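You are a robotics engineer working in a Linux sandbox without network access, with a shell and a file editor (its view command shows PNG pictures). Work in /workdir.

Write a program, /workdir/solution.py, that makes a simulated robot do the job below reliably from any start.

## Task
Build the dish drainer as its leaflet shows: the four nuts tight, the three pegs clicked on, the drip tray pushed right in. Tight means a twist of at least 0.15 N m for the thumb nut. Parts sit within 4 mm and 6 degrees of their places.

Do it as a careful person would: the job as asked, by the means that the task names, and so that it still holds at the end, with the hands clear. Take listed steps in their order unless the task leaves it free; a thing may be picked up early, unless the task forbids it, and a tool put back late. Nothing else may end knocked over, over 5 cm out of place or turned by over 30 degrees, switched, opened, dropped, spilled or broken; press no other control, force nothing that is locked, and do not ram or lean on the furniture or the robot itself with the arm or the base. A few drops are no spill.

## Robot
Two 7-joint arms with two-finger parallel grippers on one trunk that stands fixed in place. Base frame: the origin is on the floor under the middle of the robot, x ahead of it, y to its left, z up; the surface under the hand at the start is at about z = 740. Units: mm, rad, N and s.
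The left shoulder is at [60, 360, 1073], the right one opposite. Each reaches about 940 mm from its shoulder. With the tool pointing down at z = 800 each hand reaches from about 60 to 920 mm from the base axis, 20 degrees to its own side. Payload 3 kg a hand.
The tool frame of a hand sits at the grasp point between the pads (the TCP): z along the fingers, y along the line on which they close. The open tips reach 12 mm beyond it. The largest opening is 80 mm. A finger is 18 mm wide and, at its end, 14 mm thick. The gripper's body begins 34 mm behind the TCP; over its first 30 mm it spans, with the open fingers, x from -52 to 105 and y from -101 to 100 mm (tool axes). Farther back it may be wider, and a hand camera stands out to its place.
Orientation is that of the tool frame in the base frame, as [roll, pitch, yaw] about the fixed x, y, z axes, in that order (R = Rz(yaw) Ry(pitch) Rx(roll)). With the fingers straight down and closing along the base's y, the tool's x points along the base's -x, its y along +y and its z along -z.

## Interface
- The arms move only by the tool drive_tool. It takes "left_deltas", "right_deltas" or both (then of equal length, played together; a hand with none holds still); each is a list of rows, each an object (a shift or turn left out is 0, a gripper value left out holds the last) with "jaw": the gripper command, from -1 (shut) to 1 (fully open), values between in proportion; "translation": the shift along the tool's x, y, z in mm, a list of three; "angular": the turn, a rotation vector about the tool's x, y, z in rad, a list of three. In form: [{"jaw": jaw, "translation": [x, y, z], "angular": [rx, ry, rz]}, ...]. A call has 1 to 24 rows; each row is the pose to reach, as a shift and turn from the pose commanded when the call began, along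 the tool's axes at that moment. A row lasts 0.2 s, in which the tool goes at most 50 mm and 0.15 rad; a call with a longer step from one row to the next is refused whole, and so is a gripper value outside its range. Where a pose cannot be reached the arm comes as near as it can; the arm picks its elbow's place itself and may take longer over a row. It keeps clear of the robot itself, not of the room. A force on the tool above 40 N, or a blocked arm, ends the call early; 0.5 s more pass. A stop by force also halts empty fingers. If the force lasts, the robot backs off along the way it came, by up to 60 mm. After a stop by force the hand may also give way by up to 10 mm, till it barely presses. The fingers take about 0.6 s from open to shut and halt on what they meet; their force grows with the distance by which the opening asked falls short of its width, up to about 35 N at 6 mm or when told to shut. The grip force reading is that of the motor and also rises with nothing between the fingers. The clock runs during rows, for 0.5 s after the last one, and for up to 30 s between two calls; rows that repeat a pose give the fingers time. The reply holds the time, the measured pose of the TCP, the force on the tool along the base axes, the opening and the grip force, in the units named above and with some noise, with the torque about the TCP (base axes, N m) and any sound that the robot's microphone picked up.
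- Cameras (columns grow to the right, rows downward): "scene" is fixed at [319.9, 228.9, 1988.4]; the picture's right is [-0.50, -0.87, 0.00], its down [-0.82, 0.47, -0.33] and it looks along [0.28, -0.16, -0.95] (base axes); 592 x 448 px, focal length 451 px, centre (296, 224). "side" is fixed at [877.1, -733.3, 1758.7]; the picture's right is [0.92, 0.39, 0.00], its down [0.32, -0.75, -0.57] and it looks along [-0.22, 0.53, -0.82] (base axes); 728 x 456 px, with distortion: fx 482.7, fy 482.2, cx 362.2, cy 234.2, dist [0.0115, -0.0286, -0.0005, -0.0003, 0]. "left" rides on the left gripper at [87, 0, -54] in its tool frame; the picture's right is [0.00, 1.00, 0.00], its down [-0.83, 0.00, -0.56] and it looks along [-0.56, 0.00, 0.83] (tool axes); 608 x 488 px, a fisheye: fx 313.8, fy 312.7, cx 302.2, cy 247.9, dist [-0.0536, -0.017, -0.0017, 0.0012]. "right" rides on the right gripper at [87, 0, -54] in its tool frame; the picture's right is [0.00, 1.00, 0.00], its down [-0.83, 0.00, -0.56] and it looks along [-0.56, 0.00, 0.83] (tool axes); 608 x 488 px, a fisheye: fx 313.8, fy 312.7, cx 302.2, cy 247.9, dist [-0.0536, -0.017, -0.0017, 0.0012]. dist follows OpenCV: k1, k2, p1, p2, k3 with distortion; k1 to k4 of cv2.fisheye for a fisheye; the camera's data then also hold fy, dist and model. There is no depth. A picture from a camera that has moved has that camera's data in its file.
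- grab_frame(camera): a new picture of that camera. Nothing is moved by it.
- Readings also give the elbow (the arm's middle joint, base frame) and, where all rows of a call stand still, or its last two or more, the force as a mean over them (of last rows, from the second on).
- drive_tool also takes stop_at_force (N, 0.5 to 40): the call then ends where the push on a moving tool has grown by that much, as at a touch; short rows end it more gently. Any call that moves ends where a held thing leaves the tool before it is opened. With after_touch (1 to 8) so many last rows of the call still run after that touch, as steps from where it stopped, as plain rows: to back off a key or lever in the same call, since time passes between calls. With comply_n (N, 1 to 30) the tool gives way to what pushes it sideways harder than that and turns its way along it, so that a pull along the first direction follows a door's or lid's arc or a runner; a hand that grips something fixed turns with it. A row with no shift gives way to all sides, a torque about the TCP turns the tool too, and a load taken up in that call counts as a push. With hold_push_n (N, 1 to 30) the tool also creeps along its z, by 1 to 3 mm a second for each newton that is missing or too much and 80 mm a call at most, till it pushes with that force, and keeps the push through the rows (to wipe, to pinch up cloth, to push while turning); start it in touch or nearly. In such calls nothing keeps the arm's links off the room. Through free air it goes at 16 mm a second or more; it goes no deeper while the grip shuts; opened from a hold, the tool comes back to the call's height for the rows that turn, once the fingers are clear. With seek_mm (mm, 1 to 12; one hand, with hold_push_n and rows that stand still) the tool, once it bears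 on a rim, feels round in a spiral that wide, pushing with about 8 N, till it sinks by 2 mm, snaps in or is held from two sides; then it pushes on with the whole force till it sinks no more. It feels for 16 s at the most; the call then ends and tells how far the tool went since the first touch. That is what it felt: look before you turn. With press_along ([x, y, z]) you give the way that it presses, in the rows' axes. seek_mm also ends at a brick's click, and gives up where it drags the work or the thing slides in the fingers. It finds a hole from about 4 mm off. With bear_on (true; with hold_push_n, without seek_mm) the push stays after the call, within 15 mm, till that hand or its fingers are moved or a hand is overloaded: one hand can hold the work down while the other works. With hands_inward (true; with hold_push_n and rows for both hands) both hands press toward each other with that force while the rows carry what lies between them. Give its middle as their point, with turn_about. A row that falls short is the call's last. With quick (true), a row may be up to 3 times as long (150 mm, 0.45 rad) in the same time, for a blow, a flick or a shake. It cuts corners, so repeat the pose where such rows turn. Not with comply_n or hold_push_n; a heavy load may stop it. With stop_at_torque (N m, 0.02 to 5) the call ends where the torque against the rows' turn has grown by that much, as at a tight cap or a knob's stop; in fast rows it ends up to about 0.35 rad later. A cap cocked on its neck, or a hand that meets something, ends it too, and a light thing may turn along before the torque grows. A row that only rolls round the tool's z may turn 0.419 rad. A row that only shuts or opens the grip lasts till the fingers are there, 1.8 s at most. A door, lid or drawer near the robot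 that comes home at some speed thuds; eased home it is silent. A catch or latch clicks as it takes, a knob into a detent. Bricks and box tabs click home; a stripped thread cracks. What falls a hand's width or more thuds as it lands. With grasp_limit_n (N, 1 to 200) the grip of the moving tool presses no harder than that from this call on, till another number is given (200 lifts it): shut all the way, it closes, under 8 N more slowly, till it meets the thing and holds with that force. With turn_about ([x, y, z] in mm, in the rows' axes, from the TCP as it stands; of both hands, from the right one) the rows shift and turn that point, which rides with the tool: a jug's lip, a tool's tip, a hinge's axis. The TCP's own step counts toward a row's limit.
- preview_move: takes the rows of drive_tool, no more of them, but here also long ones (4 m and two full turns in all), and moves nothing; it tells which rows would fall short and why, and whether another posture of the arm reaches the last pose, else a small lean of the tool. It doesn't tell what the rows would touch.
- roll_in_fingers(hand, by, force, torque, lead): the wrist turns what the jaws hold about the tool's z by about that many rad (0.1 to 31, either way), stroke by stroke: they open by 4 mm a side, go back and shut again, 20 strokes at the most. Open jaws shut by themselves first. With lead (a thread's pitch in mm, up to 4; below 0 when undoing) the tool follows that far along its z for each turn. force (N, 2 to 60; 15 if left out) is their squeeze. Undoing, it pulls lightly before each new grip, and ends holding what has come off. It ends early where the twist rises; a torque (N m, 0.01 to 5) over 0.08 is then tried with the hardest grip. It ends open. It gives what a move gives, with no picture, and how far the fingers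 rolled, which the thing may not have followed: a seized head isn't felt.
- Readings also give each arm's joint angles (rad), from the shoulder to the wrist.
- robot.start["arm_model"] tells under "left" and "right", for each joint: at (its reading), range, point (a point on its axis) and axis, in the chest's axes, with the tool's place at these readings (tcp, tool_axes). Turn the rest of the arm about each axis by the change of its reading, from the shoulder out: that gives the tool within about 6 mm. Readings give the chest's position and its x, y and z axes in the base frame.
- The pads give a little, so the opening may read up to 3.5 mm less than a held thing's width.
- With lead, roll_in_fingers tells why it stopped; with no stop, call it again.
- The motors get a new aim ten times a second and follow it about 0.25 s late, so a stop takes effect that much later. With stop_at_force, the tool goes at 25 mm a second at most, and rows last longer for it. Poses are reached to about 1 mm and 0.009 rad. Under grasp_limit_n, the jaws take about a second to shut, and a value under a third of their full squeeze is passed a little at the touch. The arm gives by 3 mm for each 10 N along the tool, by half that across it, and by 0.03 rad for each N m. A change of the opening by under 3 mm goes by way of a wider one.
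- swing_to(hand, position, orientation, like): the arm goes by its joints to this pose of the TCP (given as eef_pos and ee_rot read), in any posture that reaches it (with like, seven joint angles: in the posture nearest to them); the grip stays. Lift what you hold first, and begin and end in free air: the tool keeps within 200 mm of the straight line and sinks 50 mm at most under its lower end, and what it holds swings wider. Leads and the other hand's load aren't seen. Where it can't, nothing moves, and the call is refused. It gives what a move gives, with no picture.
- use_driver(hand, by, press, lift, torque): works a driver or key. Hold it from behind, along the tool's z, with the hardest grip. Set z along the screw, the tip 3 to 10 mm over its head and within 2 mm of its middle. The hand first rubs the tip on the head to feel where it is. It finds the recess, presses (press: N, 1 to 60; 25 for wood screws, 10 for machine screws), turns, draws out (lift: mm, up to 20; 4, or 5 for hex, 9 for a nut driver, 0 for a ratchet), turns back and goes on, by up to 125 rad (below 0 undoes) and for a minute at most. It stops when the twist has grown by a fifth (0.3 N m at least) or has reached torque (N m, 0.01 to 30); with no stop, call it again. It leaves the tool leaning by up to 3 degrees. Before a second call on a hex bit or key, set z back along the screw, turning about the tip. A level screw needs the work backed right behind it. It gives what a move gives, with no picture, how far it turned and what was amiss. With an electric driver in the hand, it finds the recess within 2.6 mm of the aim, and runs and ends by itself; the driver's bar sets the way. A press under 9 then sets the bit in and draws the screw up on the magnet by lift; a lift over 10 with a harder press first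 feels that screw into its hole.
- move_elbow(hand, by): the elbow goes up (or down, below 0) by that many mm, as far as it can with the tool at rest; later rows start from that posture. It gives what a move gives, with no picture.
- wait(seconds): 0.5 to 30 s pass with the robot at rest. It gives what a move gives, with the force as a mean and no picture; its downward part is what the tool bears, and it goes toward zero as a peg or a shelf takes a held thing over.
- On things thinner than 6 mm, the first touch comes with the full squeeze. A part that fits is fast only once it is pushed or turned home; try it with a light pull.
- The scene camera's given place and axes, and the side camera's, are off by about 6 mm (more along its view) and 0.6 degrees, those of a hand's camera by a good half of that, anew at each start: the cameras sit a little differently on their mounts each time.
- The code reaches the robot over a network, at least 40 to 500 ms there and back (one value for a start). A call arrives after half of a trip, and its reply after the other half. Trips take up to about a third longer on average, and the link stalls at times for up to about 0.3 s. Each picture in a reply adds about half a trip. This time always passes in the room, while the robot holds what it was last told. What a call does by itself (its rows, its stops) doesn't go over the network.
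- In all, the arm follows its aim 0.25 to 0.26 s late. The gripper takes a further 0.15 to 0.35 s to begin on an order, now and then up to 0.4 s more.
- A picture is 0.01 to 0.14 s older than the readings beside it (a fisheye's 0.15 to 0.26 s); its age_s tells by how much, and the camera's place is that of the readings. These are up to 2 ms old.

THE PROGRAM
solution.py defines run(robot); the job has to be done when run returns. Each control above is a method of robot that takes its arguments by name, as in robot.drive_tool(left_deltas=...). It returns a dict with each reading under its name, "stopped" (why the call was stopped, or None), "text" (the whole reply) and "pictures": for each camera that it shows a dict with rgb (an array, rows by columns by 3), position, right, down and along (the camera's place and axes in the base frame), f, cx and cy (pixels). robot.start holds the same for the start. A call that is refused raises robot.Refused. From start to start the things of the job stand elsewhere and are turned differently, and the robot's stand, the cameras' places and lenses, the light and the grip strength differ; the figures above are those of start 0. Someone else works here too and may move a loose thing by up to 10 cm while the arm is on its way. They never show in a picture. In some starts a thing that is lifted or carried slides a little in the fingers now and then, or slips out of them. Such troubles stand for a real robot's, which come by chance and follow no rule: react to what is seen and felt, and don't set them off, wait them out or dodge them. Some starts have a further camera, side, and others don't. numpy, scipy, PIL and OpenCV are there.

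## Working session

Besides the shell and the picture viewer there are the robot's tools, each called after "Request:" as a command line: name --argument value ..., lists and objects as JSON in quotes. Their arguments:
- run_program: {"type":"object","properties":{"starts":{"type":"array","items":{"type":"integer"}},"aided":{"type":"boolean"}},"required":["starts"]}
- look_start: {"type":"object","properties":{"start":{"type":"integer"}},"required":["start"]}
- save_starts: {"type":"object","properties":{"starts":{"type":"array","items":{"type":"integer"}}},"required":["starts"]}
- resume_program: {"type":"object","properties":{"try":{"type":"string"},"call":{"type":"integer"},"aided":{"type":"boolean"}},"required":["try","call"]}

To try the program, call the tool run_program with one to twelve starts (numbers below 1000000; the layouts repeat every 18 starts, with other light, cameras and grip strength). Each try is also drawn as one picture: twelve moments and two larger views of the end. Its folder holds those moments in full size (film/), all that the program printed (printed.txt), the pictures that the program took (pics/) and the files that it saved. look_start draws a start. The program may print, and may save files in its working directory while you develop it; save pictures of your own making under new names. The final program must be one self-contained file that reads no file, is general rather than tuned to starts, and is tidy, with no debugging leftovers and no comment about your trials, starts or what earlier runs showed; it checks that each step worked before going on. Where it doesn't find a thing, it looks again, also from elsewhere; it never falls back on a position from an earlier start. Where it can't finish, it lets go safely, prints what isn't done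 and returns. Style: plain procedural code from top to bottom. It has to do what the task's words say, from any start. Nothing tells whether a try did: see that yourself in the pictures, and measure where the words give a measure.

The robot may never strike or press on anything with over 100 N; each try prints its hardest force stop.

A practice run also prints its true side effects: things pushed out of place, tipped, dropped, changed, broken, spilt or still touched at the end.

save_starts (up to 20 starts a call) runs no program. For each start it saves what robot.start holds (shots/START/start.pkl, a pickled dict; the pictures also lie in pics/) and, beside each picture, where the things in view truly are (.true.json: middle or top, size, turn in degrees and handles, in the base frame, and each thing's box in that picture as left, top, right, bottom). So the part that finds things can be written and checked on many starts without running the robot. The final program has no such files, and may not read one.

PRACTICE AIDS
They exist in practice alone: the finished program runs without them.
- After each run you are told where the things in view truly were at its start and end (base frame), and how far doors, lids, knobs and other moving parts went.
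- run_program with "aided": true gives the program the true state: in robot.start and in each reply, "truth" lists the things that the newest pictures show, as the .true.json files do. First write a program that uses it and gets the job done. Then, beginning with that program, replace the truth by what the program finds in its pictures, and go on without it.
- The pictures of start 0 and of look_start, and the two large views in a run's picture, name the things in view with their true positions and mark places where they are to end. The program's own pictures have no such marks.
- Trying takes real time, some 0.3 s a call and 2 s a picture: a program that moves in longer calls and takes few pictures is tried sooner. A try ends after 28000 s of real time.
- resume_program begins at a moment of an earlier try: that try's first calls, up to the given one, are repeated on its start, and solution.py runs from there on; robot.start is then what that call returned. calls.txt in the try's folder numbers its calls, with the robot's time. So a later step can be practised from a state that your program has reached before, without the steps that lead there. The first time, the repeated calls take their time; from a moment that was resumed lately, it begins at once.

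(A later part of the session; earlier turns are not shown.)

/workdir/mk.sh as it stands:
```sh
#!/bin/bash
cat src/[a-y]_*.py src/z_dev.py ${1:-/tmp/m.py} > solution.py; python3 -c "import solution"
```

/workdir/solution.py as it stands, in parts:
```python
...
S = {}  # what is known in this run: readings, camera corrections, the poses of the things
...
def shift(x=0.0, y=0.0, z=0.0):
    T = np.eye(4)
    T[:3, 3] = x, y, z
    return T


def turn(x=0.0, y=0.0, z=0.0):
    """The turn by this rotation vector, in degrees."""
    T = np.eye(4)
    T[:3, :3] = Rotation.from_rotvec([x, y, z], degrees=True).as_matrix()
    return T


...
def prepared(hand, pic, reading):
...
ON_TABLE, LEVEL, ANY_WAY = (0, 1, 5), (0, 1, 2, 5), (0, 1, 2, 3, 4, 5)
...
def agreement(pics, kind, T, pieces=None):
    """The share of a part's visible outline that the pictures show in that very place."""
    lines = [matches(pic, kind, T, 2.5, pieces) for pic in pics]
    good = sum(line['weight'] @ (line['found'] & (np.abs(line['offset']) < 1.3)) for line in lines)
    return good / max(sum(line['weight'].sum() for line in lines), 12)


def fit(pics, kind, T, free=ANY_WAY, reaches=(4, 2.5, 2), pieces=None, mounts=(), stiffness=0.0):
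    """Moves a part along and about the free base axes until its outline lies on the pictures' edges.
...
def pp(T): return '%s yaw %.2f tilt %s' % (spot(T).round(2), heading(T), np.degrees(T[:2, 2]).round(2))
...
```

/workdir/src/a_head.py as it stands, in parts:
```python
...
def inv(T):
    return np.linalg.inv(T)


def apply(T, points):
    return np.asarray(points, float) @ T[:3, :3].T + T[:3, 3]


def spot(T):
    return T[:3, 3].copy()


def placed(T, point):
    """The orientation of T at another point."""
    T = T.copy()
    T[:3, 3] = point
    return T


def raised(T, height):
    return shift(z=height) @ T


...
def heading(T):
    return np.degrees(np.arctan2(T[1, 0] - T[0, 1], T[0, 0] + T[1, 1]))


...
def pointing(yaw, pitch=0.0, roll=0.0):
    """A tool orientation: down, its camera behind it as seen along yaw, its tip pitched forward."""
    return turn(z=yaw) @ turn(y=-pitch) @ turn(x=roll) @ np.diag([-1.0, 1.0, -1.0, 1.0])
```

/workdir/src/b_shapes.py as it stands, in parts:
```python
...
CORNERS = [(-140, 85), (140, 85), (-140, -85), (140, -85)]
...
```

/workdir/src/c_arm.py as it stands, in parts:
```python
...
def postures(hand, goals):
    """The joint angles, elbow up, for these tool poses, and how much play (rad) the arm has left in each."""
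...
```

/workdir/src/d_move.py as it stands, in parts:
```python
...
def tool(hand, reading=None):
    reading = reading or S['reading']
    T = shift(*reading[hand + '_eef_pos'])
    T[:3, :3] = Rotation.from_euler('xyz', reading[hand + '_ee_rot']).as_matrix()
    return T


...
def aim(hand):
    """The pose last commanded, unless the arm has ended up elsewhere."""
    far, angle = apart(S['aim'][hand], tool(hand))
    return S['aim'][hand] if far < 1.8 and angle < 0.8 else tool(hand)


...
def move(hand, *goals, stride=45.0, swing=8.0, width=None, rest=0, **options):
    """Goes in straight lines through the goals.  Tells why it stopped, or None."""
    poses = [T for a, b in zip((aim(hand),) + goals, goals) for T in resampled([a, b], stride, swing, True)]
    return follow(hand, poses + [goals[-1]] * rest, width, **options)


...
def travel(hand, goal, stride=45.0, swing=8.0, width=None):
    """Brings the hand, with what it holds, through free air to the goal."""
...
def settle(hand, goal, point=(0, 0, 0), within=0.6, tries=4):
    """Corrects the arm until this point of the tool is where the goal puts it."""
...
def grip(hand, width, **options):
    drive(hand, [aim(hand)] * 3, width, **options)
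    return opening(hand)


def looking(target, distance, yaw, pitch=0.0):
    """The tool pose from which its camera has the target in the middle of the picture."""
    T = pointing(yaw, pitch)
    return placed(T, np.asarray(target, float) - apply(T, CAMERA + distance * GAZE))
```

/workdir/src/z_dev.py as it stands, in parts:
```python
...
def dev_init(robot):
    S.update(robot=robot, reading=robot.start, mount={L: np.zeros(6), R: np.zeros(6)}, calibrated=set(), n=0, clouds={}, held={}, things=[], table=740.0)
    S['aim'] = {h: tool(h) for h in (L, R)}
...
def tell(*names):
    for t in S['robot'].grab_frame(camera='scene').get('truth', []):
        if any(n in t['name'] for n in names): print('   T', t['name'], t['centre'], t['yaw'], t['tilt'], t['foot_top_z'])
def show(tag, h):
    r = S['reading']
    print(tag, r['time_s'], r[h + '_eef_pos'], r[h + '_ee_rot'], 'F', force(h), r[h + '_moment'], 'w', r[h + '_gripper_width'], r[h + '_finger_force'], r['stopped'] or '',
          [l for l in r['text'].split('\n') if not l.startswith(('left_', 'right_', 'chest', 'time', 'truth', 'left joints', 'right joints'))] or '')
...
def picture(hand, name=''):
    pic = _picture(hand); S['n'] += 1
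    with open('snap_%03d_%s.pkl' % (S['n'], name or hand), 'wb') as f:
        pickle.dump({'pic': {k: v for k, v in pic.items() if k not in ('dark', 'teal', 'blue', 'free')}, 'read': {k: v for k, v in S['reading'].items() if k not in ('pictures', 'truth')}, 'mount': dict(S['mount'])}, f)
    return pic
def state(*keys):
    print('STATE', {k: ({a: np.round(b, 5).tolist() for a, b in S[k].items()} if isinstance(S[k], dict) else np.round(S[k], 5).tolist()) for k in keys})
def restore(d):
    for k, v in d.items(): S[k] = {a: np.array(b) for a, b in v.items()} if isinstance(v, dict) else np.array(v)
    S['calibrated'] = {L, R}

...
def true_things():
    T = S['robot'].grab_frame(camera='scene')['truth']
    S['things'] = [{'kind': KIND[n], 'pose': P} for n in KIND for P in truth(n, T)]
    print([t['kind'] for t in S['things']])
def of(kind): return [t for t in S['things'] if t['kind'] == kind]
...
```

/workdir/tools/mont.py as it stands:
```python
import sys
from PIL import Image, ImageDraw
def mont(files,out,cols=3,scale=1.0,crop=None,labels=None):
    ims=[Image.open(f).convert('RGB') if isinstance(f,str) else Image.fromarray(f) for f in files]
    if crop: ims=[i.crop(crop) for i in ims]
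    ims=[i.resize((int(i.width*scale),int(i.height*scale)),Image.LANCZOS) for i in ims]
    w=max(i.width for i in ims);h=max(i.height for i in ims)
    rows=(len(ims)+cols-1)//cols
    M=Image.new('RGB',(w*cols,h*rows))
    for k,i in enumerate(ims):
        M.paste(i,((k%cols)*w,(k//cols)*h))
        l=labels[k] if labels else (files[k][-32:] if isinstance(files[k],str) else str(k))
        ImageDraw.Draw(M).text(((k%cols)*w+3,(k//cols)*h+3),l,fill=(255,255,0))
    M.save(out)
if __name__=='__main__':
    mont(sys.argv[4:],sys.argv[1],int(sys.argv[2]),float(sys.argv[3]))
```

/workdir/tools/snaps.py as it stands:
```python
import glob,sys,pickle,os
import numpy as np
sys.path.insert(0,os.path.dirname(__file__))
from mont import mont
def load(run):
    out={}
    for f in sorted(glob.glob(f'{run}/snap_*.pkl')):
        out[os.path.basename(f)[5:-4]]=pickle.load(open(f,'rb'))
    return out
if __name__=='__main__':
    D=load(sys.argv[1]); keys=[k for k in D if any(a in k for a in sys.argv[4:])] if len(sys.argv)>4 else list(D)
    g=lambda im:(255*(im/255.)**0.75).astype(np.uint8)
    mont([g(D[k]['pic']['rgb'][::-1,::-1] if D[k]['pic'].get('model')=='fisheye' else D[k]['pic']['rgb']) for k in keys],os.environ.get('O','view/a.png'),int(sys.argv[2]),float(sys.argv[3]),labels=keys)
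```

Request:
resume_program --try "008_start12" --call 27 --aided true

```text
start 12: the program ran to its end; ended at 144 s after 52 calls; force stops 0; side effects: none; picture: runs/011_start12/film.png
truly, at the start (base frame, mm): drainer frame middle [502.0, -79.0, 776.0], turned -22.0 degrees; drainer drip tray middle [383.0, 348.0, 760.0], turned -92.0 degrees; square post middle [641.0, -340.0, 831.0], turned -90.0 degrees; square post middle [640.0, -430.0, 831.0], turned -90.0 degrees; square post middle [721.0, -340.0, 831.0], turned -90.0 degrees; square post middle [720.0, -430.0, 831.0], turned -90.0 degrees; upper basket middle [624.0, 340.0, 774.0], turned -92.0 degrees; drainer cutlery cup middle [523.0, -349.0, 798.0], turned 154.0 degrees; thumb nut middle [337.0, -292.0, 757.0], turned -147.0 degrees; thumb nut middle [322.0, -405.0, 757.0], turned -170.0 degrees; thumb nut middle [391.0, -450.0, 757.0], turned -177.0 degrees; thumb nut middle [448.0, -595.0, 749.0], turned -39.0 degrees; glass peg middle [425.0, -354.0, 779.0], turned -164.0 degrees; glass peg middle [445.0, -432.0, 779.0], turned 44.0 degrees; glass peg middle [507.0, -461.0, 779.0], turned -176.0 degrees; parts board middle [540.0, -409.0, 759.0], turned -90.0 degrees
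truly, at the end (base frame, mm): drainer frame middle [562.0, -68.0, 776.0], turned -90.0 degrees; drainer drip tray middle [547.0, -39.0, 752.0], turned -90.0 degrees; square post middle [641.0, -340.0, 831.0], turned -90.0 degrees; square post middle [640.0, -430.0, 831.0], turned -90.0 degrees; square post middle [721.0, -340.0, 831.0], turned -90.0 degrees; square post middle [720.0, -430.0, 831.0], turned -90.0 degrees; upper basket middle [624.0, 340.0, 774.0], turned -92.0 degrees; drainer cutlery cup middle [523.0, -349.0, 798.0], turned 154.0 degrees; thumb nut middle [337.0, -292.0, 757.0], turned -147.0 degrees; thumb nut middle [322.0, -405.0, 757.0], turned -170.0 degrees; thumb nut middle [391.0, -450.0, 757.0], turned -177.0 degrees; thumb nut middle [448.0, -595.0, 749.0], turned -39.0 degrees; glass peg middle [425.0, -354.0, 779.0], turned -164.0 degrees; glass peg middle [445.0, -432.0, 779.0], turned 44.0 degrees; glass peg middle [507.0, -461.0, 779.0], turned -176.0 degrees; parts board middle [540.0, -409.0, 759.0], turned -90.0 degrees
ray [399.0, -39.0, 752.0] -90.0 0 [740.0, 764.0]
   travel left [297.56 -38.55 796.  ] elbow [ 126.31  185.71 1341.21] [118.1, 179.5, 1337.1] 
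behind 110.9 [298.9, -39.3, 755.7] [3.138, 0.347, 3.14] F [0.2 0.8 0.9] [0.02, -0.01, 0.03] w 69.8 0.1  
shut 112.8 [298.5, -39.3, 755.7] [3.14, 0.344, 3.14] F [-0.18  0.22  0.72] [0.0, 0.19, 0.0] w 49.7 28.5  
push -100 116.7 [342.9, -38.9, 756.3] [3.14, 0.342, 3.14] F [ 0.01 -0.49  0.11] [-0.01, 0.2, -0.04] w 49.7 28.7  
push -60 120.4 [383.3, -39.1, 755.5] [3.141, 0.344, 3.14] F [-0.06 -0.07  1.18] [0.05, 0.21, -0.01] w 49.7 28.4  
push -30 123.7 [413.4, -38.8, 755.5] [3.141, 0.344, 3.14] F [-0.01 -0.08  0.98] [-0.1, 0.13, 0.05] w 49.7 29.3  
push -15 126.3 [428.1, -38.8, 755.3] [-3.14, 0.344, -3.141] F [ 0.26 -0.15  1.08] [-0.09, 0.02, -0.07] w 49.7 29.0  
push -10 128.6 [432.5, -39.3, 755.4] [-3.14, 0.344, -3.141] F [-0.11 -0.06  3.3 ] [0.61, -0.24, 0.16] w 49.7 29.6  
push -6 130.1 [437.2, -38.8, 755.3] [-3.14, 0.344, 3.14] F [-0.14 -0.1   0.54] [-0.01, 0.15, 0.03] w 49.7 29.4  
   T drainer frame [559.0, -67.0, 776.0] -90.0 0 [740.0, 812.0]
   T drainer drip tray [537.0, -38.0, 752.0] -90.0 0 [740.0, 764.0]
push -3 131.8 [439.5, -39.3, 755.3] [-3.14, 0.344, -3.141] F [0.07 0.43 0.52] [0.18, 0.12, 0.05] w 49.7 29.1  
   T drainer frame [559.0, -67.0, 776.0] -90.0 0 [740.0, 812.0]
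   T drainer drip tray [539.0, -39.0, 752.0] -90.0 0 [740.0, 764.0]
push 0 133.5 [443.0, -38.9, 755.4] [-3.14, 0.344, -3.141] F [0.14 0.32 0.31] [-0.18, 0.12, 0.05] w 49.7 29.2  
   T drainer frame [559.0, -67.0, 776.0] -90.0 0 [740.0, 812.0]
   T drainer drip tray [543.0, -38.0, 752.0] -90.0 0 [740.0, 764.0]
push 3 135.2 [444.7, -38.8, 755.3] [-3.14, 0.344, 3.135] F [-3.32  0.64  0.55] [-0.28, -0.03, -0.27] w 49.7 29.1  
   T drainer frame [559.0, -67.0, 776.0] -90.0 0 [740.0, 812.0]
   T drainer drip tray [545.0, -39.0, 752.0] -90.0 0 [740.0, 764.0]
push 6 136.9 [447.5, -39.3, 755.4] [3.141, 0.344, 3.136] F [-5.34  0.22  0.6 ] [0.02, 0.23, -0.18] w 49.7 29.1  
   T drainer frame [562.0, -68.0, 776.0] -90.0 0 [740.0, 812.0]
   T drainer drip tray [547.0, -40.0, 752.0] -90.0 0 [740.0, 764.0]
   travel left [479.6  -38.69 881.35] elbow [ 185.47  230.06 1345.2 ] [174.1, 219.1, 1346.7] 
frame [563.84 -39.16 740.  ] yaw -90.08 tilt [0. 0.]
tray [566.11 -38.97 740.  ] yaw -90.04 tilt [0. 0.] 0.7120883015849724
STATE {'frame': [[-0.00138, 1.0, 0.0, 563.83811], [-1.0, -0.00138, 0.0, -39.16267], [0.0, 0.0, 1.0, 740.0], [0.0, 0.0, 0.0, 1.0]]}
```

```bash
cd /workdir && head -36 runs/011_start12/printed.txt | cut -c1-260; O=view/a.png python3 tools/snaps.py runs/011_start12 3 0.8
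```

```text
['frame', 'tray', 'basket', 'cup', 'post', 'post', 'post', 'post', 'nut', 'nut', 'nut', 'nut', 'peg', 'peg', 'peg']
(array([[-0.31,  0.29, -0.  ,  2.82, -0.  ,  0.03, -0.35],
       [ 0.75,  0.38, -0.  ,  2.64,  0.  ,  0.12,  0.75],
       [ 0.66,  0.44, -0.  ,  2.5 ,  0.  ,  0.2 ,  0.66]]), array([0.21, 0.39, 0.54]))
   travel left [393.65 467.87 804.5 ] elbow [ 172.55  397.15 1377.43] [181.3, 375.8, 1377.6] 
pre [400.96 347.82 748.  ] yaw -91.91 tilt [0. 0.] 0.6927770289392144
down 71.7 [394.0, 467.5, 764.4] [-3.14, 0.005, 3.108] F [-0.3   0.36 -0.11] [0.02, 0.02, -0.02] w 24.7 0.0  
shut 73.4 [394.0, 467.5, 764.5] [-3.14, 0.003, 3.108] F [0.26 0.08 0.52] [-0.01, 0.2, -0.05] w 2.8 29.0  
lift 76.5 [394.2, 467.0, 803.2] [3.141, 0.003, 3.11] F [ 0.2   0.1  -1.51] [0.19, 0.01, 0.02] w 2.8 29.5  
   T drainer drip tray [383.0, 348.0, 796.0] -92.0 1 [782.0, 811.0]
held [400.37 347.39 786.4 ] yaw -92.09 tilt [-0.1  -0.55] 1.0000000000000007
   travel left [348.92  80.88 780.67] elbow [ 181.7   243.47 1352.88] [190.1, 252.8, 1352.9] 
over 84.9 [349.6, 81.9, 780.9] [-3.138, -0.001, -3.133] F [ 0.1  0.2 -2.4] [0.24, 0.02, 0.01] w 2.8 29.1  
low 92.3 [348.6, 80.5, 760.0] [-3.136, -0.001, -3.133] F [-0.08 -0.21 -1.64] [0.17, 0.02, -0.06] w 2.8 29.0  
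   T drainer drip tray [343.0, -39.0, 754.0] -90.0 1 [740.0, 768.0]
held [360.58 -38.59 743.43] yaw -89.54 tilt [-0.07 -0.31] 0.9851266652644594
frame [554.26 -43.05 740.  ] yaw -93.53 tilt [0. 0.]
[41.61]
in -180 95.4 [369.1, 83.0, 757.2] [-3.133, 0.002, -3.135] F [-0.6 -0.6 -1.4] [0.05, -0.06, 0.03] w 2.8 28.9  
[26.61]
in -165 97.5 [384.6, 80.2, 757.3] [-3.134, 0.0, -3.135] F [-0.5  0.6 -1.4] [0.09, -0.05, 0.0] w 2.8 29.0  
[11.61]
in -150 99.7 [399.5, 80.8, 756.8] [-3.133, 0.0, -3.135] F [ 0.9  0.3 -1.2] [0.06, -0.08, 0.04] w 2.8 29.2  
[6.61]
in -145 101.6 [404.7, 81.0, 756.9] [-3.133, 0.0, -3.133] F [ 0.   0.6 -0.6] [0.05, -0.05, 0.02] w 2.8 28.9  
   T drainer frame [559.0, -68.0, 776.0] -90.0 0 [740.0, 812.0]
   T drainer drip tray [399.0, -39.0, 752.0] -90.0 0 [740.0, 764.0]
open 103.5 [404.7, 80.9, 757.0] [-3.134, 0.0, -3.135] F [ 0.15  0.04 -0.27] [-0.01, 0.0, -0.01] w 23.7 0.1  
   T drainer frame [559.0, -68.0, 776.0] -90.0 0 [740.0, 812.0]
   T drainer drip tray [399.0, -39.0, 752.0] -90.0 0 [740.0, 764.0]
   travel left [297.56 -38.55 796.  ] elbow [ 126.31  185.71 1341.21] [118.1, 179.5, 1337.1] 
behind 110.9 [298.9, -39.3, 755.7] [3.138, 0.347, 3.14] F [0.2 0.8 0.9] [0.02, -0.01, 0.03] w 69.8 0.1  
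shut 112.8 [298.5, -39.3, 755.7] [3.14, 0.344, 3.14] F [-0.18  0.22  0.72] [0.0, 0.19, 0.0] w 49.7 28.5  
push -100 116.7 [342.9, -38.9, 756.3] [3.14, 0.342, 3.14] F [ 0.01 -0.49  0.11] [-0.01, 0.2, -0.04] w 49.7 28.7  
push -60 120.4 [383.3, -39.1, 755.5] [3.141, 0.344, 3.14] F [-0.06 -0.07  1.18] [0.05, 0.21, -0.01] w 49.7 28.4  
push -30 123.7 [413.4, -38.8, 755.5] [3.141, 0.344, 3.14] F [-0.01 -0.08  0.98] [-0.1, 0.13, 0.05] w 49.7 29.3  
```

View /workdir/view/a.png

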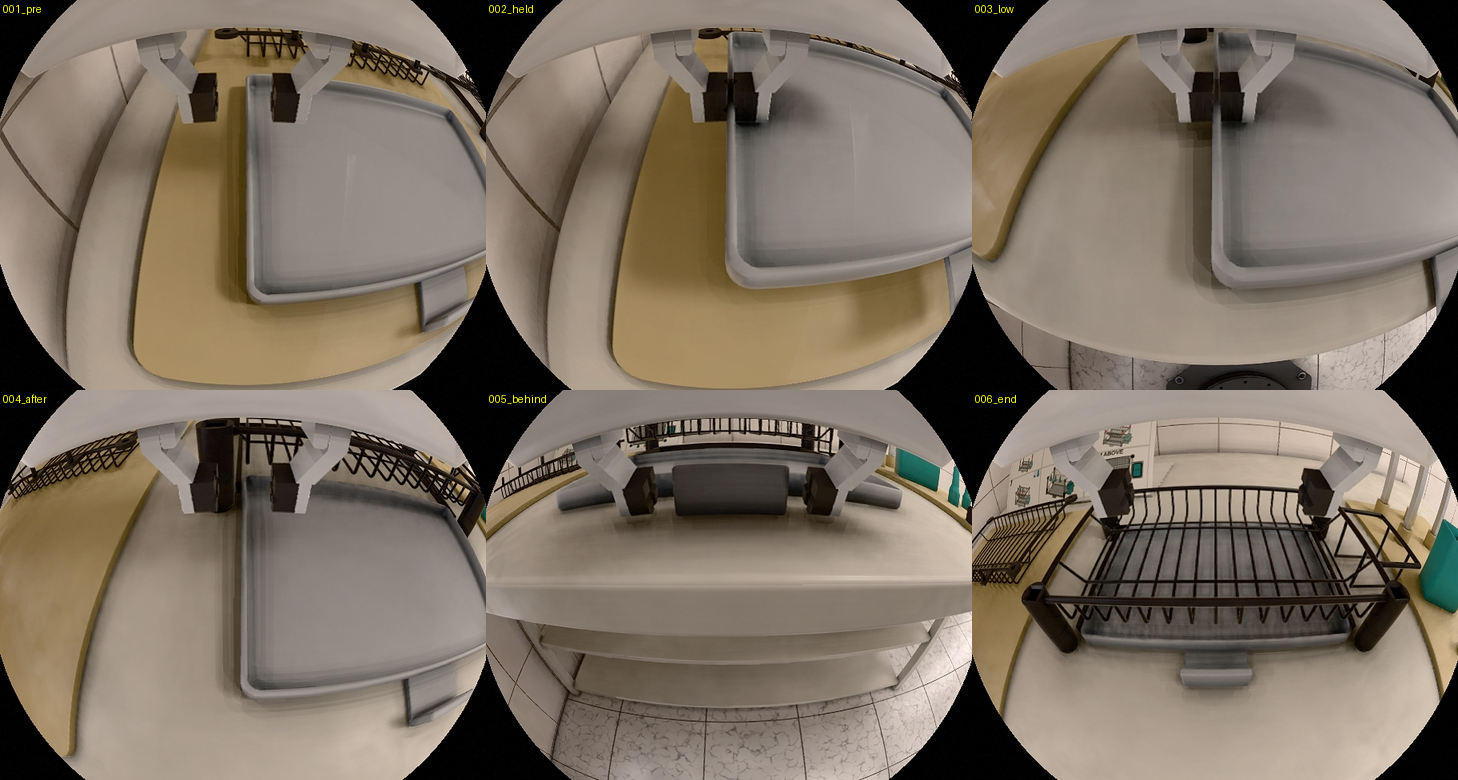

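```bash
cd /workdir
cat > /tmp/t.py <<'E'
import sys,pickle,types,time
sys.path.insert(0,'/workdir'); sys.path.insert(0,'/workdir/tools')
from solution import *
from snaps import load
S.update(mount={L:np.zeros(6),R:np.zeros(6)},calibrated={L,R})
D=load('runs/008_start12'); pics=[prepared(d['pic']['hand'],d['pic'],d['read']) for k,d in D.items() if 'tray' not in k]
F2=shift(560,-40,740)@turn(z=-90)
F2=fit(pics,'frame',F2,ON_TABLE,(14,10,6),pieces=[0,1,2,3,4,5,9,10],mounts=(L,R))
F2=fit(pics,'frame',F2,ON_TABLE,(4,3,2,2,2),mounts=(L,R)); print(pp(F2),[round(agreement([p],'frame',F2),2) for p in pics])
print({k:v.round(5).tolist() for k,v in S['mount'].items()})
for p in pics: print(pp(fit([p],'frame',F2,ANY_WAY)))
E
python3 /tmp/t.py
```

```text
[559.38 -38.83 740.  ] yaw -89.91 tilt [0. 0.] [np.float64(0.99), np.float64(0.98), np.float64(0.97), np.float64(0.99), np.float64(0.99), np.float64(0.98)]
{'left': [-0.08891, -1.82702, -4.96695, -0.01112, -0.00041, -0.00136], 'right': [0.76391, -0.42494, 3.66418, -0.00383, 0.00952, -0.00069]}
[559.11 -38.73 739.99] yaw -89.92 tilt [0.07 0.02]
[559.91 -38.6  739.88] yaw -89.89 tilt [0.02 0.06]
[559.51 -38.65 739.77] yaw -89.91 tilt [ 0.07 -0.18]
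[559.28 -38.86 740.23] yaw -89.91 tilt [0.05 0.03]
[559.9  -38.9  740.11] yaw -89.92 tilt [-0.13  0.04]
[559.09 -39.01 740.08] yaw -89.92 tilt [ 0.17 -0.25]
```

```bash
cd /workdir && cat > /tmp/m.py <<'E'
MOUNT={'mount': {'left': [-0.08891, -1.82702, -4.96695, -0.01112, -0.00041, -0.00136], 'right': [0.76391, -0.42494, 3.66418, -0.00383, 0.00952, -0.00069]}}
def run(robot):
    dev_init(robot); restore(MOUNT)
    move(L,raised(aim(L),100)); travel(L,placed(pointing(0),[420,400,1000]))
    true_things()
    frame=of('frame')[0]; cup=of('cup')[0]
    travel(R,looking(spot(frame['pose'])+[0,-60,40],230,30,0)); p=picture(R,'frame'); F=frame['pose']=fit([p],'frame',frame['pose'],ON_TABLE); print('frame',pp(F),agreement([p],'frame',F))
    C=cup['pose']
    if heading(C)>90 or heading(C)<-90: C=C@turn(z=180)
    G=shift(0,0,82)@pointing(90); g=C@G; print(postures(R,[g,F@shift(173.3,0,16)@G]))
    travel(R,g@shift(z=-60),width=80); p=picture(R,'cup'); C=fit([p],'cup',C,ON_TABLE); print('cup',pp(C),agreement([p],'cup',C)); g=C@G
    move(R,g,stride=15,rest=1,stop_at_force=10); grip(R,0); show('shut',R)
    move(R,raised(g,30),stride=10,rest=3); show('lift',R)
    p=picture(R,'held'); H=fit([p],'cup',tool(R)@inv(G),ANY_WAY,(5,3,2,2)); print('held',pp(H),agreement([p],'cup',H)); print(pp(tool(R)@inv(G)))
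    cup['grip']=G; S['held'][R]=cup
    goal=F@shift(173.3,0,16)
    travel(R,raised(goal,70)@G,stride=30); picture(R,'over')
    for h in (45,20,5,0,-3):
        move(R,raised(goal,h)@G,stride=8,rest=1,stop_at_force=4); show('down %d'%h,R); tell('cup')
        if S['reading']['stopped']: break
    grip(R,80); move(R,raised(aim(R),60)); S['held'].clear(); cup['pose']=goal; tell('cup','frame')
    p=picture(R,'placed'); H=fit([p],'cup',goal,ANY_WAY,(5,3,2,2)); print('placed',pp(inv(F)@H),agreement([p],'cup',H))
    for k,(x,y) in enumerate(CORNERS[:2]):
        travel(R,looking(apply(F,[x,y,72]),140,0,-25)); picture(R,'socket')
    post=sorted(of('post'),key=lambda t:(round(t['pose'][0,3],-1),-t['pose'][1,3]))[0]
    for yaw,pitch,d in ((0,0,200),(0,25,200),(90,20,170)):
        travel(R,looking(spot(post['pose'])+[0,0,110],d,yaw,pitch)); picture(R,'post')
    S['frame']=F; state('frame')
E
./mk.sh
```

```text
(no output)
```

Request:
resume_program --try "011_start12" --call 52 --aided true

```text
start 12: the program crashed; ended at 105 s after 2 calls; force stops 0; side effects: none; picture: runs/012_start12/film.png
truly, at the start (base frame, mm): drainer frame middle [502.0, -79.0, 776.0], turned -22.0 degrees; drainer drip tray middle [383.0, 348.0, 760.0], turned -92.0 degrees; square post middle [641.0, -340.0, 831.0], turned -90.0 degrees; square post middle [640.0, -430.0, 831.0], turned -90.0 degrees; square post middle [721.0, -340.0, 831.0], turned -90.0 degrees; square post middle [720.0, -430.0, 831.0], turned -90.0 degrees; upper basket middle [624.0, 340.0, 774.0], turned -92.0 degrees; drainer cutlery cup middle [523.0, -349.0, 798.0], turned 154.0 degrees; thumb nut middle [337.0, -292.0, 757.0], turned -147.0 degrees; thumb nut middle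 [322.0, -405.0, 757.0], turned -170.0 degrees; thumb nut middle [391.0, -450.0, 757.0], turned -177.0 degrees; thumb nut middle [448.0, -595.0, 749.0], turned -39.0 degrees; glass peg middle [425.0, -354.0, 779.0], turned -164.0 degrees; glass peg middle [445.0, -432.0, 779.0], turned 44.0 degrees; glass peg middle [507.0, -461.0, 779.0], turned -176.0 degrees; parts board middle [540.0, -409.0, 759.0], turned -90.0 degrees
truly, at the end (base frame, mm): drainer frame middle [557.0, -59.0, 776.0], turned -92.0 degrees; drainer drip tray middle [265.0, 82.0, 756.0], turned -107.0 degrees; square post middle [641.0, -340.0, 831.0], turned -90.0 degrees; square post middle [640.0, -430.0, 831.0], turned -90.0 degrees; square post middle [721.0, -340.0, 831.0], turned -90.0 degrees; square post middle [720.0, -430.0, 831.0], turned -90.0 degrees; upper basket middle [624.0, 340.0, 774.0], turned -92.0 degrees; drainer cutlery cup middle [523.0, -349.0, 798.0], turned 154.0 degrees; thumb nut middle [337.0, -292.0, 757.0], turned -147.0 degrees; thumb nut middle [322.0, -405.0, 757.0], turned -170.0 degrees; thumb nut middle [391.0, -450.0, 757.0], turned -177.0 degrees; thumb nut middle [448.0, -595.0, 749.0], turned -39.0 degrees; glass peg middle [425.0, -354.0, 779.0], turned -164.0 degrees; glass peg middle [445.0, -432.0, 779.0], turned 44.0 degrees; glass peg middle [507.0, -461.0, 779.0], turned -176.0 degrees; parts board middle [504.0, 344.0, 744.0], turned -92.0 degrees
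   travel left [ 420.  400. 1000.] elbow [ 119.24  329.49 1392.81] [118.8, 326.4, 1392.0] stopped in row 5 (left hand): the held thing left the tool; the commanded pose is now the measured one
Traceback (most recent call last):
  File "solution.py", line 647, in run
    move(L,raised(aim(L),100)); travel(L,placed(pointing(0),[420,400,1000]))
                                ~~~~~~^^^^^^^^^^^^^^^^^^^^^^^^^^^^^^^^^^^^^^
  File "solution.py", line 574, in travel
    raise Trouble('the %s hand did not get to its place (%s)' % (hand, stopped))
<run_path>.Trouble: the left hand did not get to its place (stopped in row 5 (left hand): the held thing left the tool; the commanded pose is now the measured one)
```

```bash
cd /workdir && tail -3 runs/011_start12/calls.txt
```

```text
77 140.9 s drive_tool
78 143.6 s drive_tool
79 143.7 s grab_frame
```

Request:
resume_program --try "011_start12" --call 79 --aided true

```text
start 12: the program crashed; ended at 182 s after 25 calls; force stops 0; side effects: none; picture: runs/013_start12/film.png
truly, at the start (base frame, mm): drainer frame middle [502.0, -79.0, 776.0], turned -22.0 degrees; drainer drip tray middle [383.0, 348.0, 760.0], turned -92.0 degrees; square post middle [641.0, -340.0, 831.0], turned -90.0 degrees; square post middle [640.0, -430.0, 831.0], turned -90.0 degrees; square post middle [721.0, -340.0, 831.0], turned -90.0 degrees; square post middle [720.0, -430.0, 831.0], turned -90.0 degrees; upper basket middle [624.0, 340.0, 774.0], turned -92.0 degrees; drainer cutlery cup middle [523.0, -349.0, 798.0], turned 154.0 degrees; thumb nut middle [337.0, -292.0, 757.0], turned -147.0 degrees; thumb nut middle [322.0, -405.0, 757.0], turned -170.0 degrees; thumb nut middle [391.0, -450.0, 757.0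], turned -177.0 degrees; thumb nut middle [448.0, -595.0, 749.0], turned -39.0 degrees; glass peg middle [425.0, -354.0, 779.0], turned -164.0 degrees; glass peg middle [445.0, -432.0, 779.0], turned 44.0 degrees; glass peg middle [507.0, -461.0, 779.0], turned -176.0 degrees; parts board middle [540.0, -409.0, 759.0], turned -90.0 degrees
truly, at the end (base frame, mm): drainer frame middle [563.0, -67.0, 776.0], turned -90.0 degrees; drainer drip tray middle [548.0, -40.0, 752.0], turned -90.0 degrees; square post middle [641.0, -340.0, 831.0], turned -90.0 degrees; square post middle [640.0, -430.0, 831.0], turned -90.0 degrees; square post middle [721.0, -340.0, 831.0], turned -90.0 degrees; square post middle [720.0, -430.0, 831.0], turned -90.0 degrees; upper basket middle [624.0, 340.0, 774.0], turned -92.0 degrees; drainer cutlery cup middle [561.0, -213.0, 807.0], turned 91.0 degrees; thumb nut middle [337.0, -292.0, 757.0], turned -147.0 degrees; thumb nut middle [322.0, -405.0, 757.0], turned -170.0 degrees; thumb nut middle [391.0, -450.0, 757.0], turned -177.0 degrees; thumb nut middle [448.0, -595.0, 749.0], turned -39.0 degrees; glass peg middle [425.0, -354.0, 779.0], turned -164.0 degrees; glass peg middle [445.0, -432.0, 779.0], turned 44.0 degrees; glass peg middle [507.0, -461.0, 779.0], turned -176.0 degrees; parts board middle [540.0, -409.0, 759.0], turned -90.0 degrees
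80.6] 
cup [ 523.14 -349.84  748.  ] yaw -25.49 tilt [0. 0.] 0.4658917498368347
shut 162.1 [524.3, -348.3, 829.4] [3.14, 0.0, -2.009] F [ 0.09 -0.03  0.18] [0.03, 0.05, 0.01] w 55.8 29.0  
lift 164.8 [522.4, -349.6, 859.0] [3.14, 0.0, -2.009] F [-0.06  0.06 -0.6 ] [-0.02, -0.05, 0.0] w 55.8 29.3  
held [ 521.63 -349.18  776.28] yaw -25.59 tilt [ 0.36 -1.38] 0.9016263245364042
[ 522.28 -349.54  777.  ] yaw -25.11 tilt [ 0.08 -0.04]
   travel right [ 563.21 -212.79  908.  ] elbow [ 191.43 -321.24 1369.61] [200.1, -347.2, 1367.9] 
down 45 171.8 [562.4, -212.0, 882.4] [-3.141, -0.001, -3.13] F [-0.5 -0.3 -0.9] [0.03, 0.0, 0.03] w 55.8 29.1  
   T drainer cutlery cup [561.0, -212.0, 851.0] 91.0 0 [801.0, 901.0]
down 20 174.3 [561.9, -212.5, 856.8] [-3.141, -0.001, -3.13] F [ 0.1  0.4 -0.8] [-0.01, -0.03, -0.03] w 55.8 29.7  
   T drainer cutlery cup [560.0, -213.0, 826.0] 91.0 0 [776.0, 876.0]
down 5 176.4 [562.1, -212.6, 842.3] [-3.141, -0.001, -3.13] F [-0.2  0.7 -1.6] [0.01, -0.04, 0.0] w 55.8 29.6  
   T drainer cutlery cup [561.0, -213.0, 811.0] 91.0 0 [761.0, 861.0]
down 0 177.9 [562.2, -212.6, 838.4] [-3.141, -0.001, -3.13] F [ 0.  -0.2  0.2] [0.04, 0.0, -0.04] w 55.8 29.2 stopped in row 2 (right hand): the force on the tool changed by as much as was asked; the commanded pose now lies on the row's line, as far along as the tool got ["stopped in row 2 (right hand): the force on the tool changed by as much as was asked; the commanded pose now lies on the row's line, as far along as the tool got"]
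   T drainer cutlery cup [561.0, -213.0, 807.0] 91.0 0 [757.0, 857.0]
   T drainer frame [563.0, -67.0, 776.0] -90.0 0 [740.0, 812.0]
   T drainer cutlery cup [561.0, -213.0, 807.0] 91.0 0 [757.0, 857.0]
placed [172.12  -1.24  15.25] yaw 0.40 tilt [ 0.82 -0.7 ] 0.888383457617408
Traceback (most recent call last):
  File "solution.py", line 667, in run
    travel(R,looking(apply(F,[x,y,72]),140,0,-25)); picture(R,'socket')
    ~~~~~~^^^^^^^^^^^^^^^^^^^^^^^^^^^^^^^^^^^^^^^^
  File "solution.py", line 567, in travel
    path = route(hand, goal, things, held and (held['kind'], held['grip']))
  File "solution.py", line 549, in route
    raise Trouble('there is no free way for the %s hand' % hand)
<run_path>.Trouble: there is no free way for the right hand
```

```bash
cd /workdir && head -8 runs/013_start12/printed.txt | cut -c1-260; tail -2 runs/013_start12/calls.txt; O=view/a.png python3 tools/snaps.py runs/013_start12 3 0.8
```

```text
   travel left [ 420.  400. 1000.] elbow [ -10.74  351.93 1391.78] [-19.6, 448.0, 1377.7] 
['frame', 'tray', 'basket', 'cup', 'post', 'post', 'post', 'post', 'nut', 'nut', 'nut', 'nut', 'peg', 'peg', 'peg']
   travel right [ 525.97 -119.88  916.51] elbow [ 177.08 -299.2  1371.91] [194.4, -330.7, 1372.1] 
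frame [562.79 -39.49 740.  ] yaw -89.86 tilt [0. 0.] 0.9360540669495351
(array([[ 0.02,  0.23,  0.  ,  2.52, -0.  ,  0.39, -1.09],
       [ 0.28,  0.34, -0.  ,  2.31, -0.  ,  0.49,  0.28]]), array([0.52, 0.55]))
   travel right [ 523. -349.  890.] elbow [ 162.81 -357.9  1383.13] [163.1, -369.1, 1380.6] 
cup [ 523.14 -349.84  748.  ] yaw -25.49 tilt [0. 0.] 0.4658917498368347
103 181.4 s grab_frame
104 181.7 s grab_frame
```

View /workdir/view/a.png

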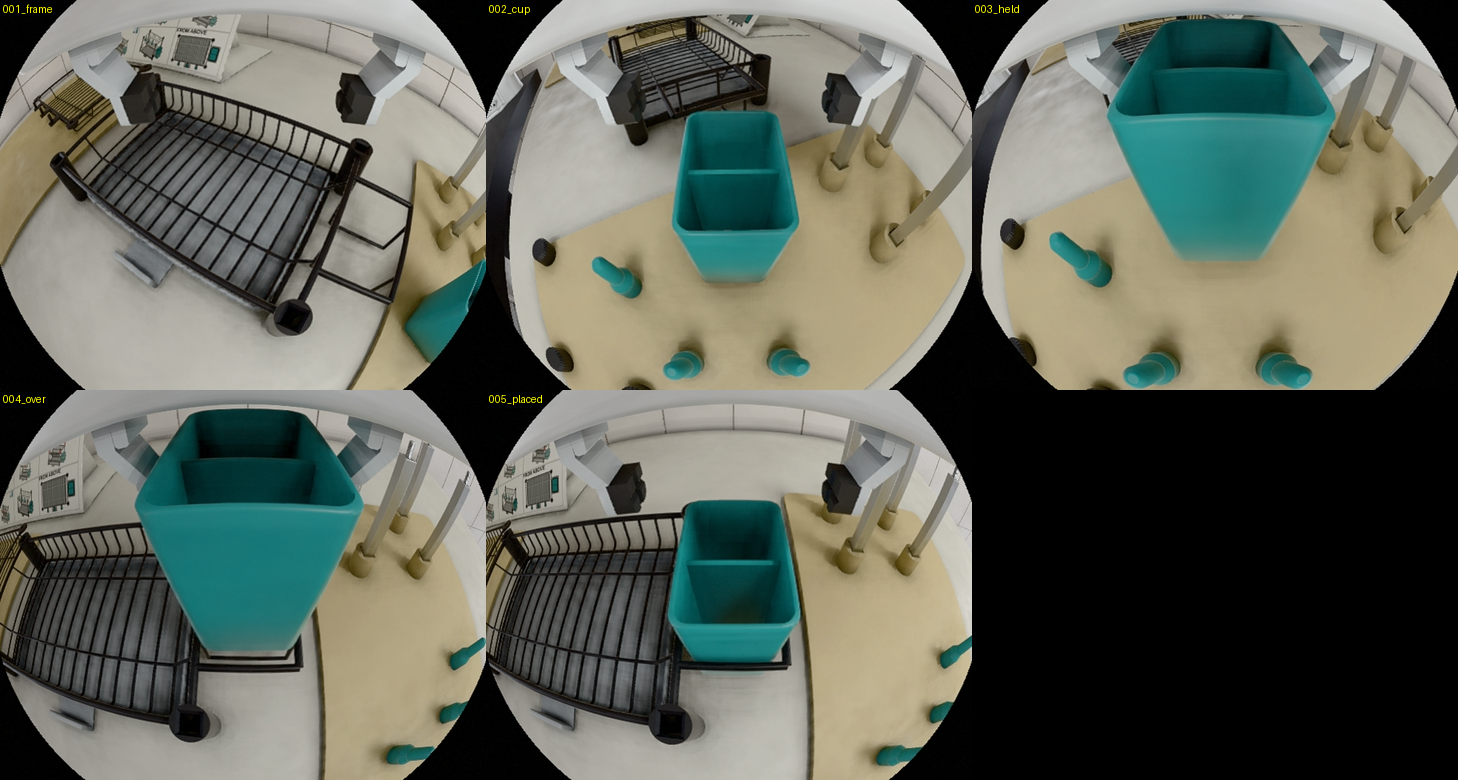

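```bash
cd /workdir
cat > /tmp/m.py <<'E'
MOUNT={'mount': {'left': [-0.08891, -1.82702, -4.96695, -0.01112, -0.00041, -0.00136], 'right': [0.76391, -0.42494, 3.66418, -0.00383, 0.00952, -0.00069]}}
def run(robot):
    dev_init(robot); restore(MOUNT)
    true_things()
    frame=of('frame')[0]; F=frame['pose']; pics=[]
    for yaw in (30,100):
        travel(R,looking(spot(F)+[0,0,40],260,yaw,0)); pics.append(picture(R,'frame'))
    F=frame['pose']=fit(pics,'frame',F,ON_TABLE); print('frame',pp(F),agreement(pics,'frame',F))
    post=sorted(of('post'),key=lambda t:(round(t['pose'][0,3],-1),-t['pose'][1,3]))[0]; P=post['pose']; pics=[]
    for yaw,pitch,d in ((0,0,200),(0,25,200),(90,20,170)):
        travel(R,looking(spot(P)+[0,0,130],d,yaw,pitch)); pics.append(picture(R,'post'))
    P=fit(pics,'post',P,ON_TABLE); print('post',pp(P),agreement(pics,'post',P)); print(pp(fit(pics,'post',P,ANY_WAY)))
    G=shift(0,0,138)@pointing(90); g=P@G
    travel(R,raised(g,60),width=40); move(R,g,stride=15,rest=1,stop_at_force=10); settle(R,g); picture(R,'around'); grip(R,0); show('shut',R)
    move(R,raised(g,50),stride=10,rest=3); show('lift',R); tell('post')
    p=picture(R,'held'); H=fit([p],'post',tool(R)@inv(G),ANY_WAY,(5,3,2,2)); print('held',pp(H),agreement([p],'post',H)); print(pp(tool(R)@inv(G)))
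    post['grip']=G; S['held'][R]=post
    goal=F@shift(-140,85,72)
    travel(R,raised(goal,30)@G,stride=30); picture(R,'over')
    move(R,raised(goal,4)@G,stride=8,rest=1); settle(R,raised(goal,4)@G,(0,0,138),0.3); show('above',R); picture(R,'above'); print(pp(inv(goal)@tool(R)@inv(G)))
    a=aim(R)
    for h in (6,10,20,40,50,60,70):
        move(R,raised(a,-h),stride=3,rest=1,stop_at_force=4); show('down %d'%h,R); print(pp(inv(goal)@tool(R)@inv(G)))
        if S['reading']['stopped']: break
    picture(R,'in'); tell('post')
    S['frame']=F; state('frame')
E
./mk.sh
```

```text
(no output)
```

Request:
resume_program --try "013_start12" --call 104 --aided true

```text
start 12: the program ran to its end; ended at 241 s after 34 calls; force stops 0; side effects: drainer post0 is still touched; picture: runs/014_start12/film.png
truly, at the start (base frame, mm): drainer frame middle [502.0, -79.0, 776.0], turned -22.0 degrees; drainer drip tray middle [383.0, 348.0, 760.0], turned -92.0 degrees; square post middle [641.0, -340.0, 831.0], turned -90.0 degrees; square post middle [640.0, -430.0, 831.0], turned -90.0 degrees; square post middle [721.0, -340.0, 831.0], turned -90.0 degrees; square post middle [720.0, -430.0, 831.0], turned -90.0 degrees; upper basket middle [624.0, 340.0, 774.0], turned -92.0 degrees; drainer cutlery cup middle [523.0, -349.0, 798.0], turned 154.0 degrees; thumb nut middle [337.0, -292.0, 757.0], turned -147.0 degrees; thumb nut middle [322.0, -405.0, 757.0], turned -170.0 degrees; thumb nut middle [391.0, -450.0, 757.0], turned -177.0 degrees; thumb nut middle [448.0, -595.0, 749.0], turned -39.0 degrees; glass peg middle [425.0, -354.0, 779.0], turned -164.0 degrees; glass peg middle [445.0, -432.0, 779.0], turned 44.0 degrees;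 glass peg middle [507.0, -461.0, 779.0], turned -176.0 degrees; parts board middle [540.0, -409.0, 759.0], turned -90.0 degrees
truly, at the end (base frame, mm): drainer frame middle [563.0, -67.0, 776.0], turned -90.0 degrees; drainer drip tray middle [548.0, -40.0, 752.0], turned -90.0 degrees; square post middle [647.0, 101.0, 854.0], turned -90.0 degrees; square post middle [640.0, -430.0, 831.0], turned -90.0 degrees; square post middle [721.0, -340.0, 831.0], turned -90.0 degrees; square post middle [720.0, -430.0, 831.0], turned -90.0 degrees; upper basket middle [624.0, 340.0, 774.0], turned -92.0 degrees; drainer cutlery cup middle [561.0, -212.0, 807.0], turned 91.0 degrees; thumb nut middle [337.0, -292.0, 757.0], turned -147.0 degrees; thumb nut middle [322.0, -405.0, 757.0], turned -170.0 degrees; thumb nut middle [391.0, -450.0, 757.0], turned -177.0 degrees; thumb nut middle [448.0, -595.0, 749.0], turned -39.0 degrees; glass peg middle [425.0, -354.0, 779.0], turned -164.0 degrees; glass peg middle [445.0, -432.0, 779.0], turned 44.0 degrees; glass peg middle [507.0, -461.0, 779.0], turned -176.0 degrees; parts board middle [504.0, 344.0, 744.0], turned -92.0 degrees
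  746.38] yaw -83.50 tilt [ 0.18 -0.2 ]
   travel right [ 640.88 -339.78  946.  ] elbow [ 218.5  -354.52 1358.67] [219.4, -367.6, 1358.9] 
shut 211.6 [641.0, -340.3, 886.1] [3.14, 0.0, 3.136] F [0.01 0.13 0.02] [0.02, 0.02, 0.0] w 11.6 28.7  
lift 214.5 [640.7, -339.4, 935.3] [3.14, 0.0, 3.136] F [-0.09  0.15 -0.53] [-0.02, -0.03, -0.03] w 11.6 29.2  
   T square post [640.0, -339.0, 880.0] -90.0 0 [797.0, 964.0]
   T square post [640.0, -430.0, 831.0] -90.0 0 [748.0, 915.0]
   T square post [721.0, -340.0, 831.0] -90.0 0 [748.0, 915.0]
   T square post [720.0, -430.0, 831.0] -90.0 0 [748.0, 915.0]
held [ 635.4  -338.85  808.16] yaw -89.53 tilt [-0.38 -0.54] 0.3874244377779877
[ 640.7  -339.18  797.3 ] yaw -90.32 tilt [-0.   -0.09]
   travel right [647.68 100.98 980.  ] elbow [ 272.79 -192.51 1255.81] [290.7, -215.4, 1254.1] 
above 228.9 [646.6, 100.6, 954.2] [3.14, 0.003, -3.138] F [ 0.11 -0.03 -0.42] [0.01, 0.0, 0.0] w 11.6 29.6  
[ 0.16 -0.67  4.2 ] yaw 0.06 tilt [ 0.09 -0.17]
down 6 231.2 [647.1, 100.6, 948.5] [3.14, 0.003, -3.138] F [-0.3  0.  -0.9] [0.01, 0.0, 0.02] w 11.6 29.0  
[ 0.16 -0.17 -1.5 ] yaw 0.06 tilt [ 0.09 -0.17]
down 10 233.1 [646.6, 99.9, 944.4] [3.138, 0.009, -3.138] F [ 0.6  0.7 -1.3] [0.01, -0.14, 0.01] w 11.6 29.1  
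[ 0.59  0.16 -5.59] yaw 0.06 tilt [ 0.21 -0.52]
down 20 235.4 [646.9, 100.9, 934.6] [3.14, 0.009, -3.138] F [ 0.9  0.2 -0.1] [0.02, -0.14, -0.01] w 11.6 29.4  
[ -0.14   0.46 -15.39] yaw 0.06 tilt [ 0.09 -0.52]
down 40 238.3 [647.2, 100.9, 913.3] [3.138, 0.005, -3.138] F [2.2 0.8 0.8] [0.02, -0.22, 0.03] w 11.6 28.8  
[ -0.41   0.21 -36.7 ] yaw 0.06 tilt [ 0.21 -0.29]
down 50 240.2 [647.5, 100.5, 908.2] [3.138, 0.002, -3.138] F [1.7 0.  0.5] [-0.02, -0.06, 0.04] w 11.6 28.9 stopped in row 7 (right hand): the force on the tool changed by as much as was asked; the commanded pose now lies on the row's line, as far along as the tool got ["stopped in row 7 (right hand): the force on the tool changed by as much as was asked; the commanded pose now lies on the row's line, as far along as the tool got"]
[ -0.01   0.09 -41.8 ] yaw 0.06 tilt [ 0.21 -0.11]
   T square post [647.0, 101.0, 854.0] -90.0 0 [770.0, 937.0]
   T square post [640.0, -430.0, 831.0] -90.0 0 [748.0, 915.0]
   T square post [721.0, -340.0, 831.0] -90.0 0 [748.0, 915.0]
   T square post [720.0, -430.0, 831.0] -90.0 0 [748.0, 915.0]
STATE {'frame': [[0.00255, 1.0, 0.0, 563.03729], [-1.0, 0.00255, 0.0, -39.23167], [0.0, 0.0, 1.0, 740.0], [0.0, 0.0, 0.0, 1.0]]}
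```

```bash
cd /workdir && head -12 runs/014_start12/printed.txt | cut -c1-260; tail -2 runs/014_start12/calls.txt; O=view/a.png python3 tools/snaps.py runs/014_start12 3 0.85 post around held over above in.
```

```text
['frame', 'tray', 'basket', 'cup', 'post', 'post', 'post', 'post', 'nut', 'nut', 'nut', 'nut', 'peg', 'peg', 'peg']
   travel right [511.37 -68.31 941.32] elbow [ 166.33 -291.14 1374.17] [183.1, -322.7, 1372.4] 
   travel right [573.35 -97.21 941.32] elbow [ 199.42 -288.49 1359.71] [231.6, -346.2, 1351.5] 
frame [563.04 -39.23 740.  ] yaw -89.85 tilt [0. 0.] 0.8568362249644258
   travel right [ 615.1 -340.   989.7] elbow [ 178.91 -355.67 1377.3 ] [180.6, -374.0, 1377.2] 
   travel right [ 570.32 -340.    968.29] elbow [ 122.86 -357.93 1393.61] [123.2, -349.2, 1392.7] 
   travel right [ 641.   -378.21  956.56] elbow [ 219.51 -381.93 1357.31] [216.5, -415.7, 1355.0] 
post [ 640.88 -339.78  748.  ] yaw -90.47 tilt [0. 0.] 0.3517711369761887
[ 640.42 -339.33  746.38] yaw -83.50 tilt [ 0.18 -0.2 ]
   travel right [ 640.88 -339.78  946.  ] elbow [ 218.5  -354.52 1358.67] [219.4, -367.6, 1358.9] 
shut 211.6 [641.0, -340.3, 886.1] [3.14, 0.0, 3.136] F [0.01 0.13 0.02] [0.02, 0.02, 0.0] w 11.6 28.7  
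lift 214.5 [640.7, -339.4, 935.3] [3.14, 0.0, 3.136] F [-0.09  0.15 -0.53] [-0.02, -0.03, -0.03] w 11.6 29.2  
137 240.4 s grab_frame
138 240.7 s grab_frame
```

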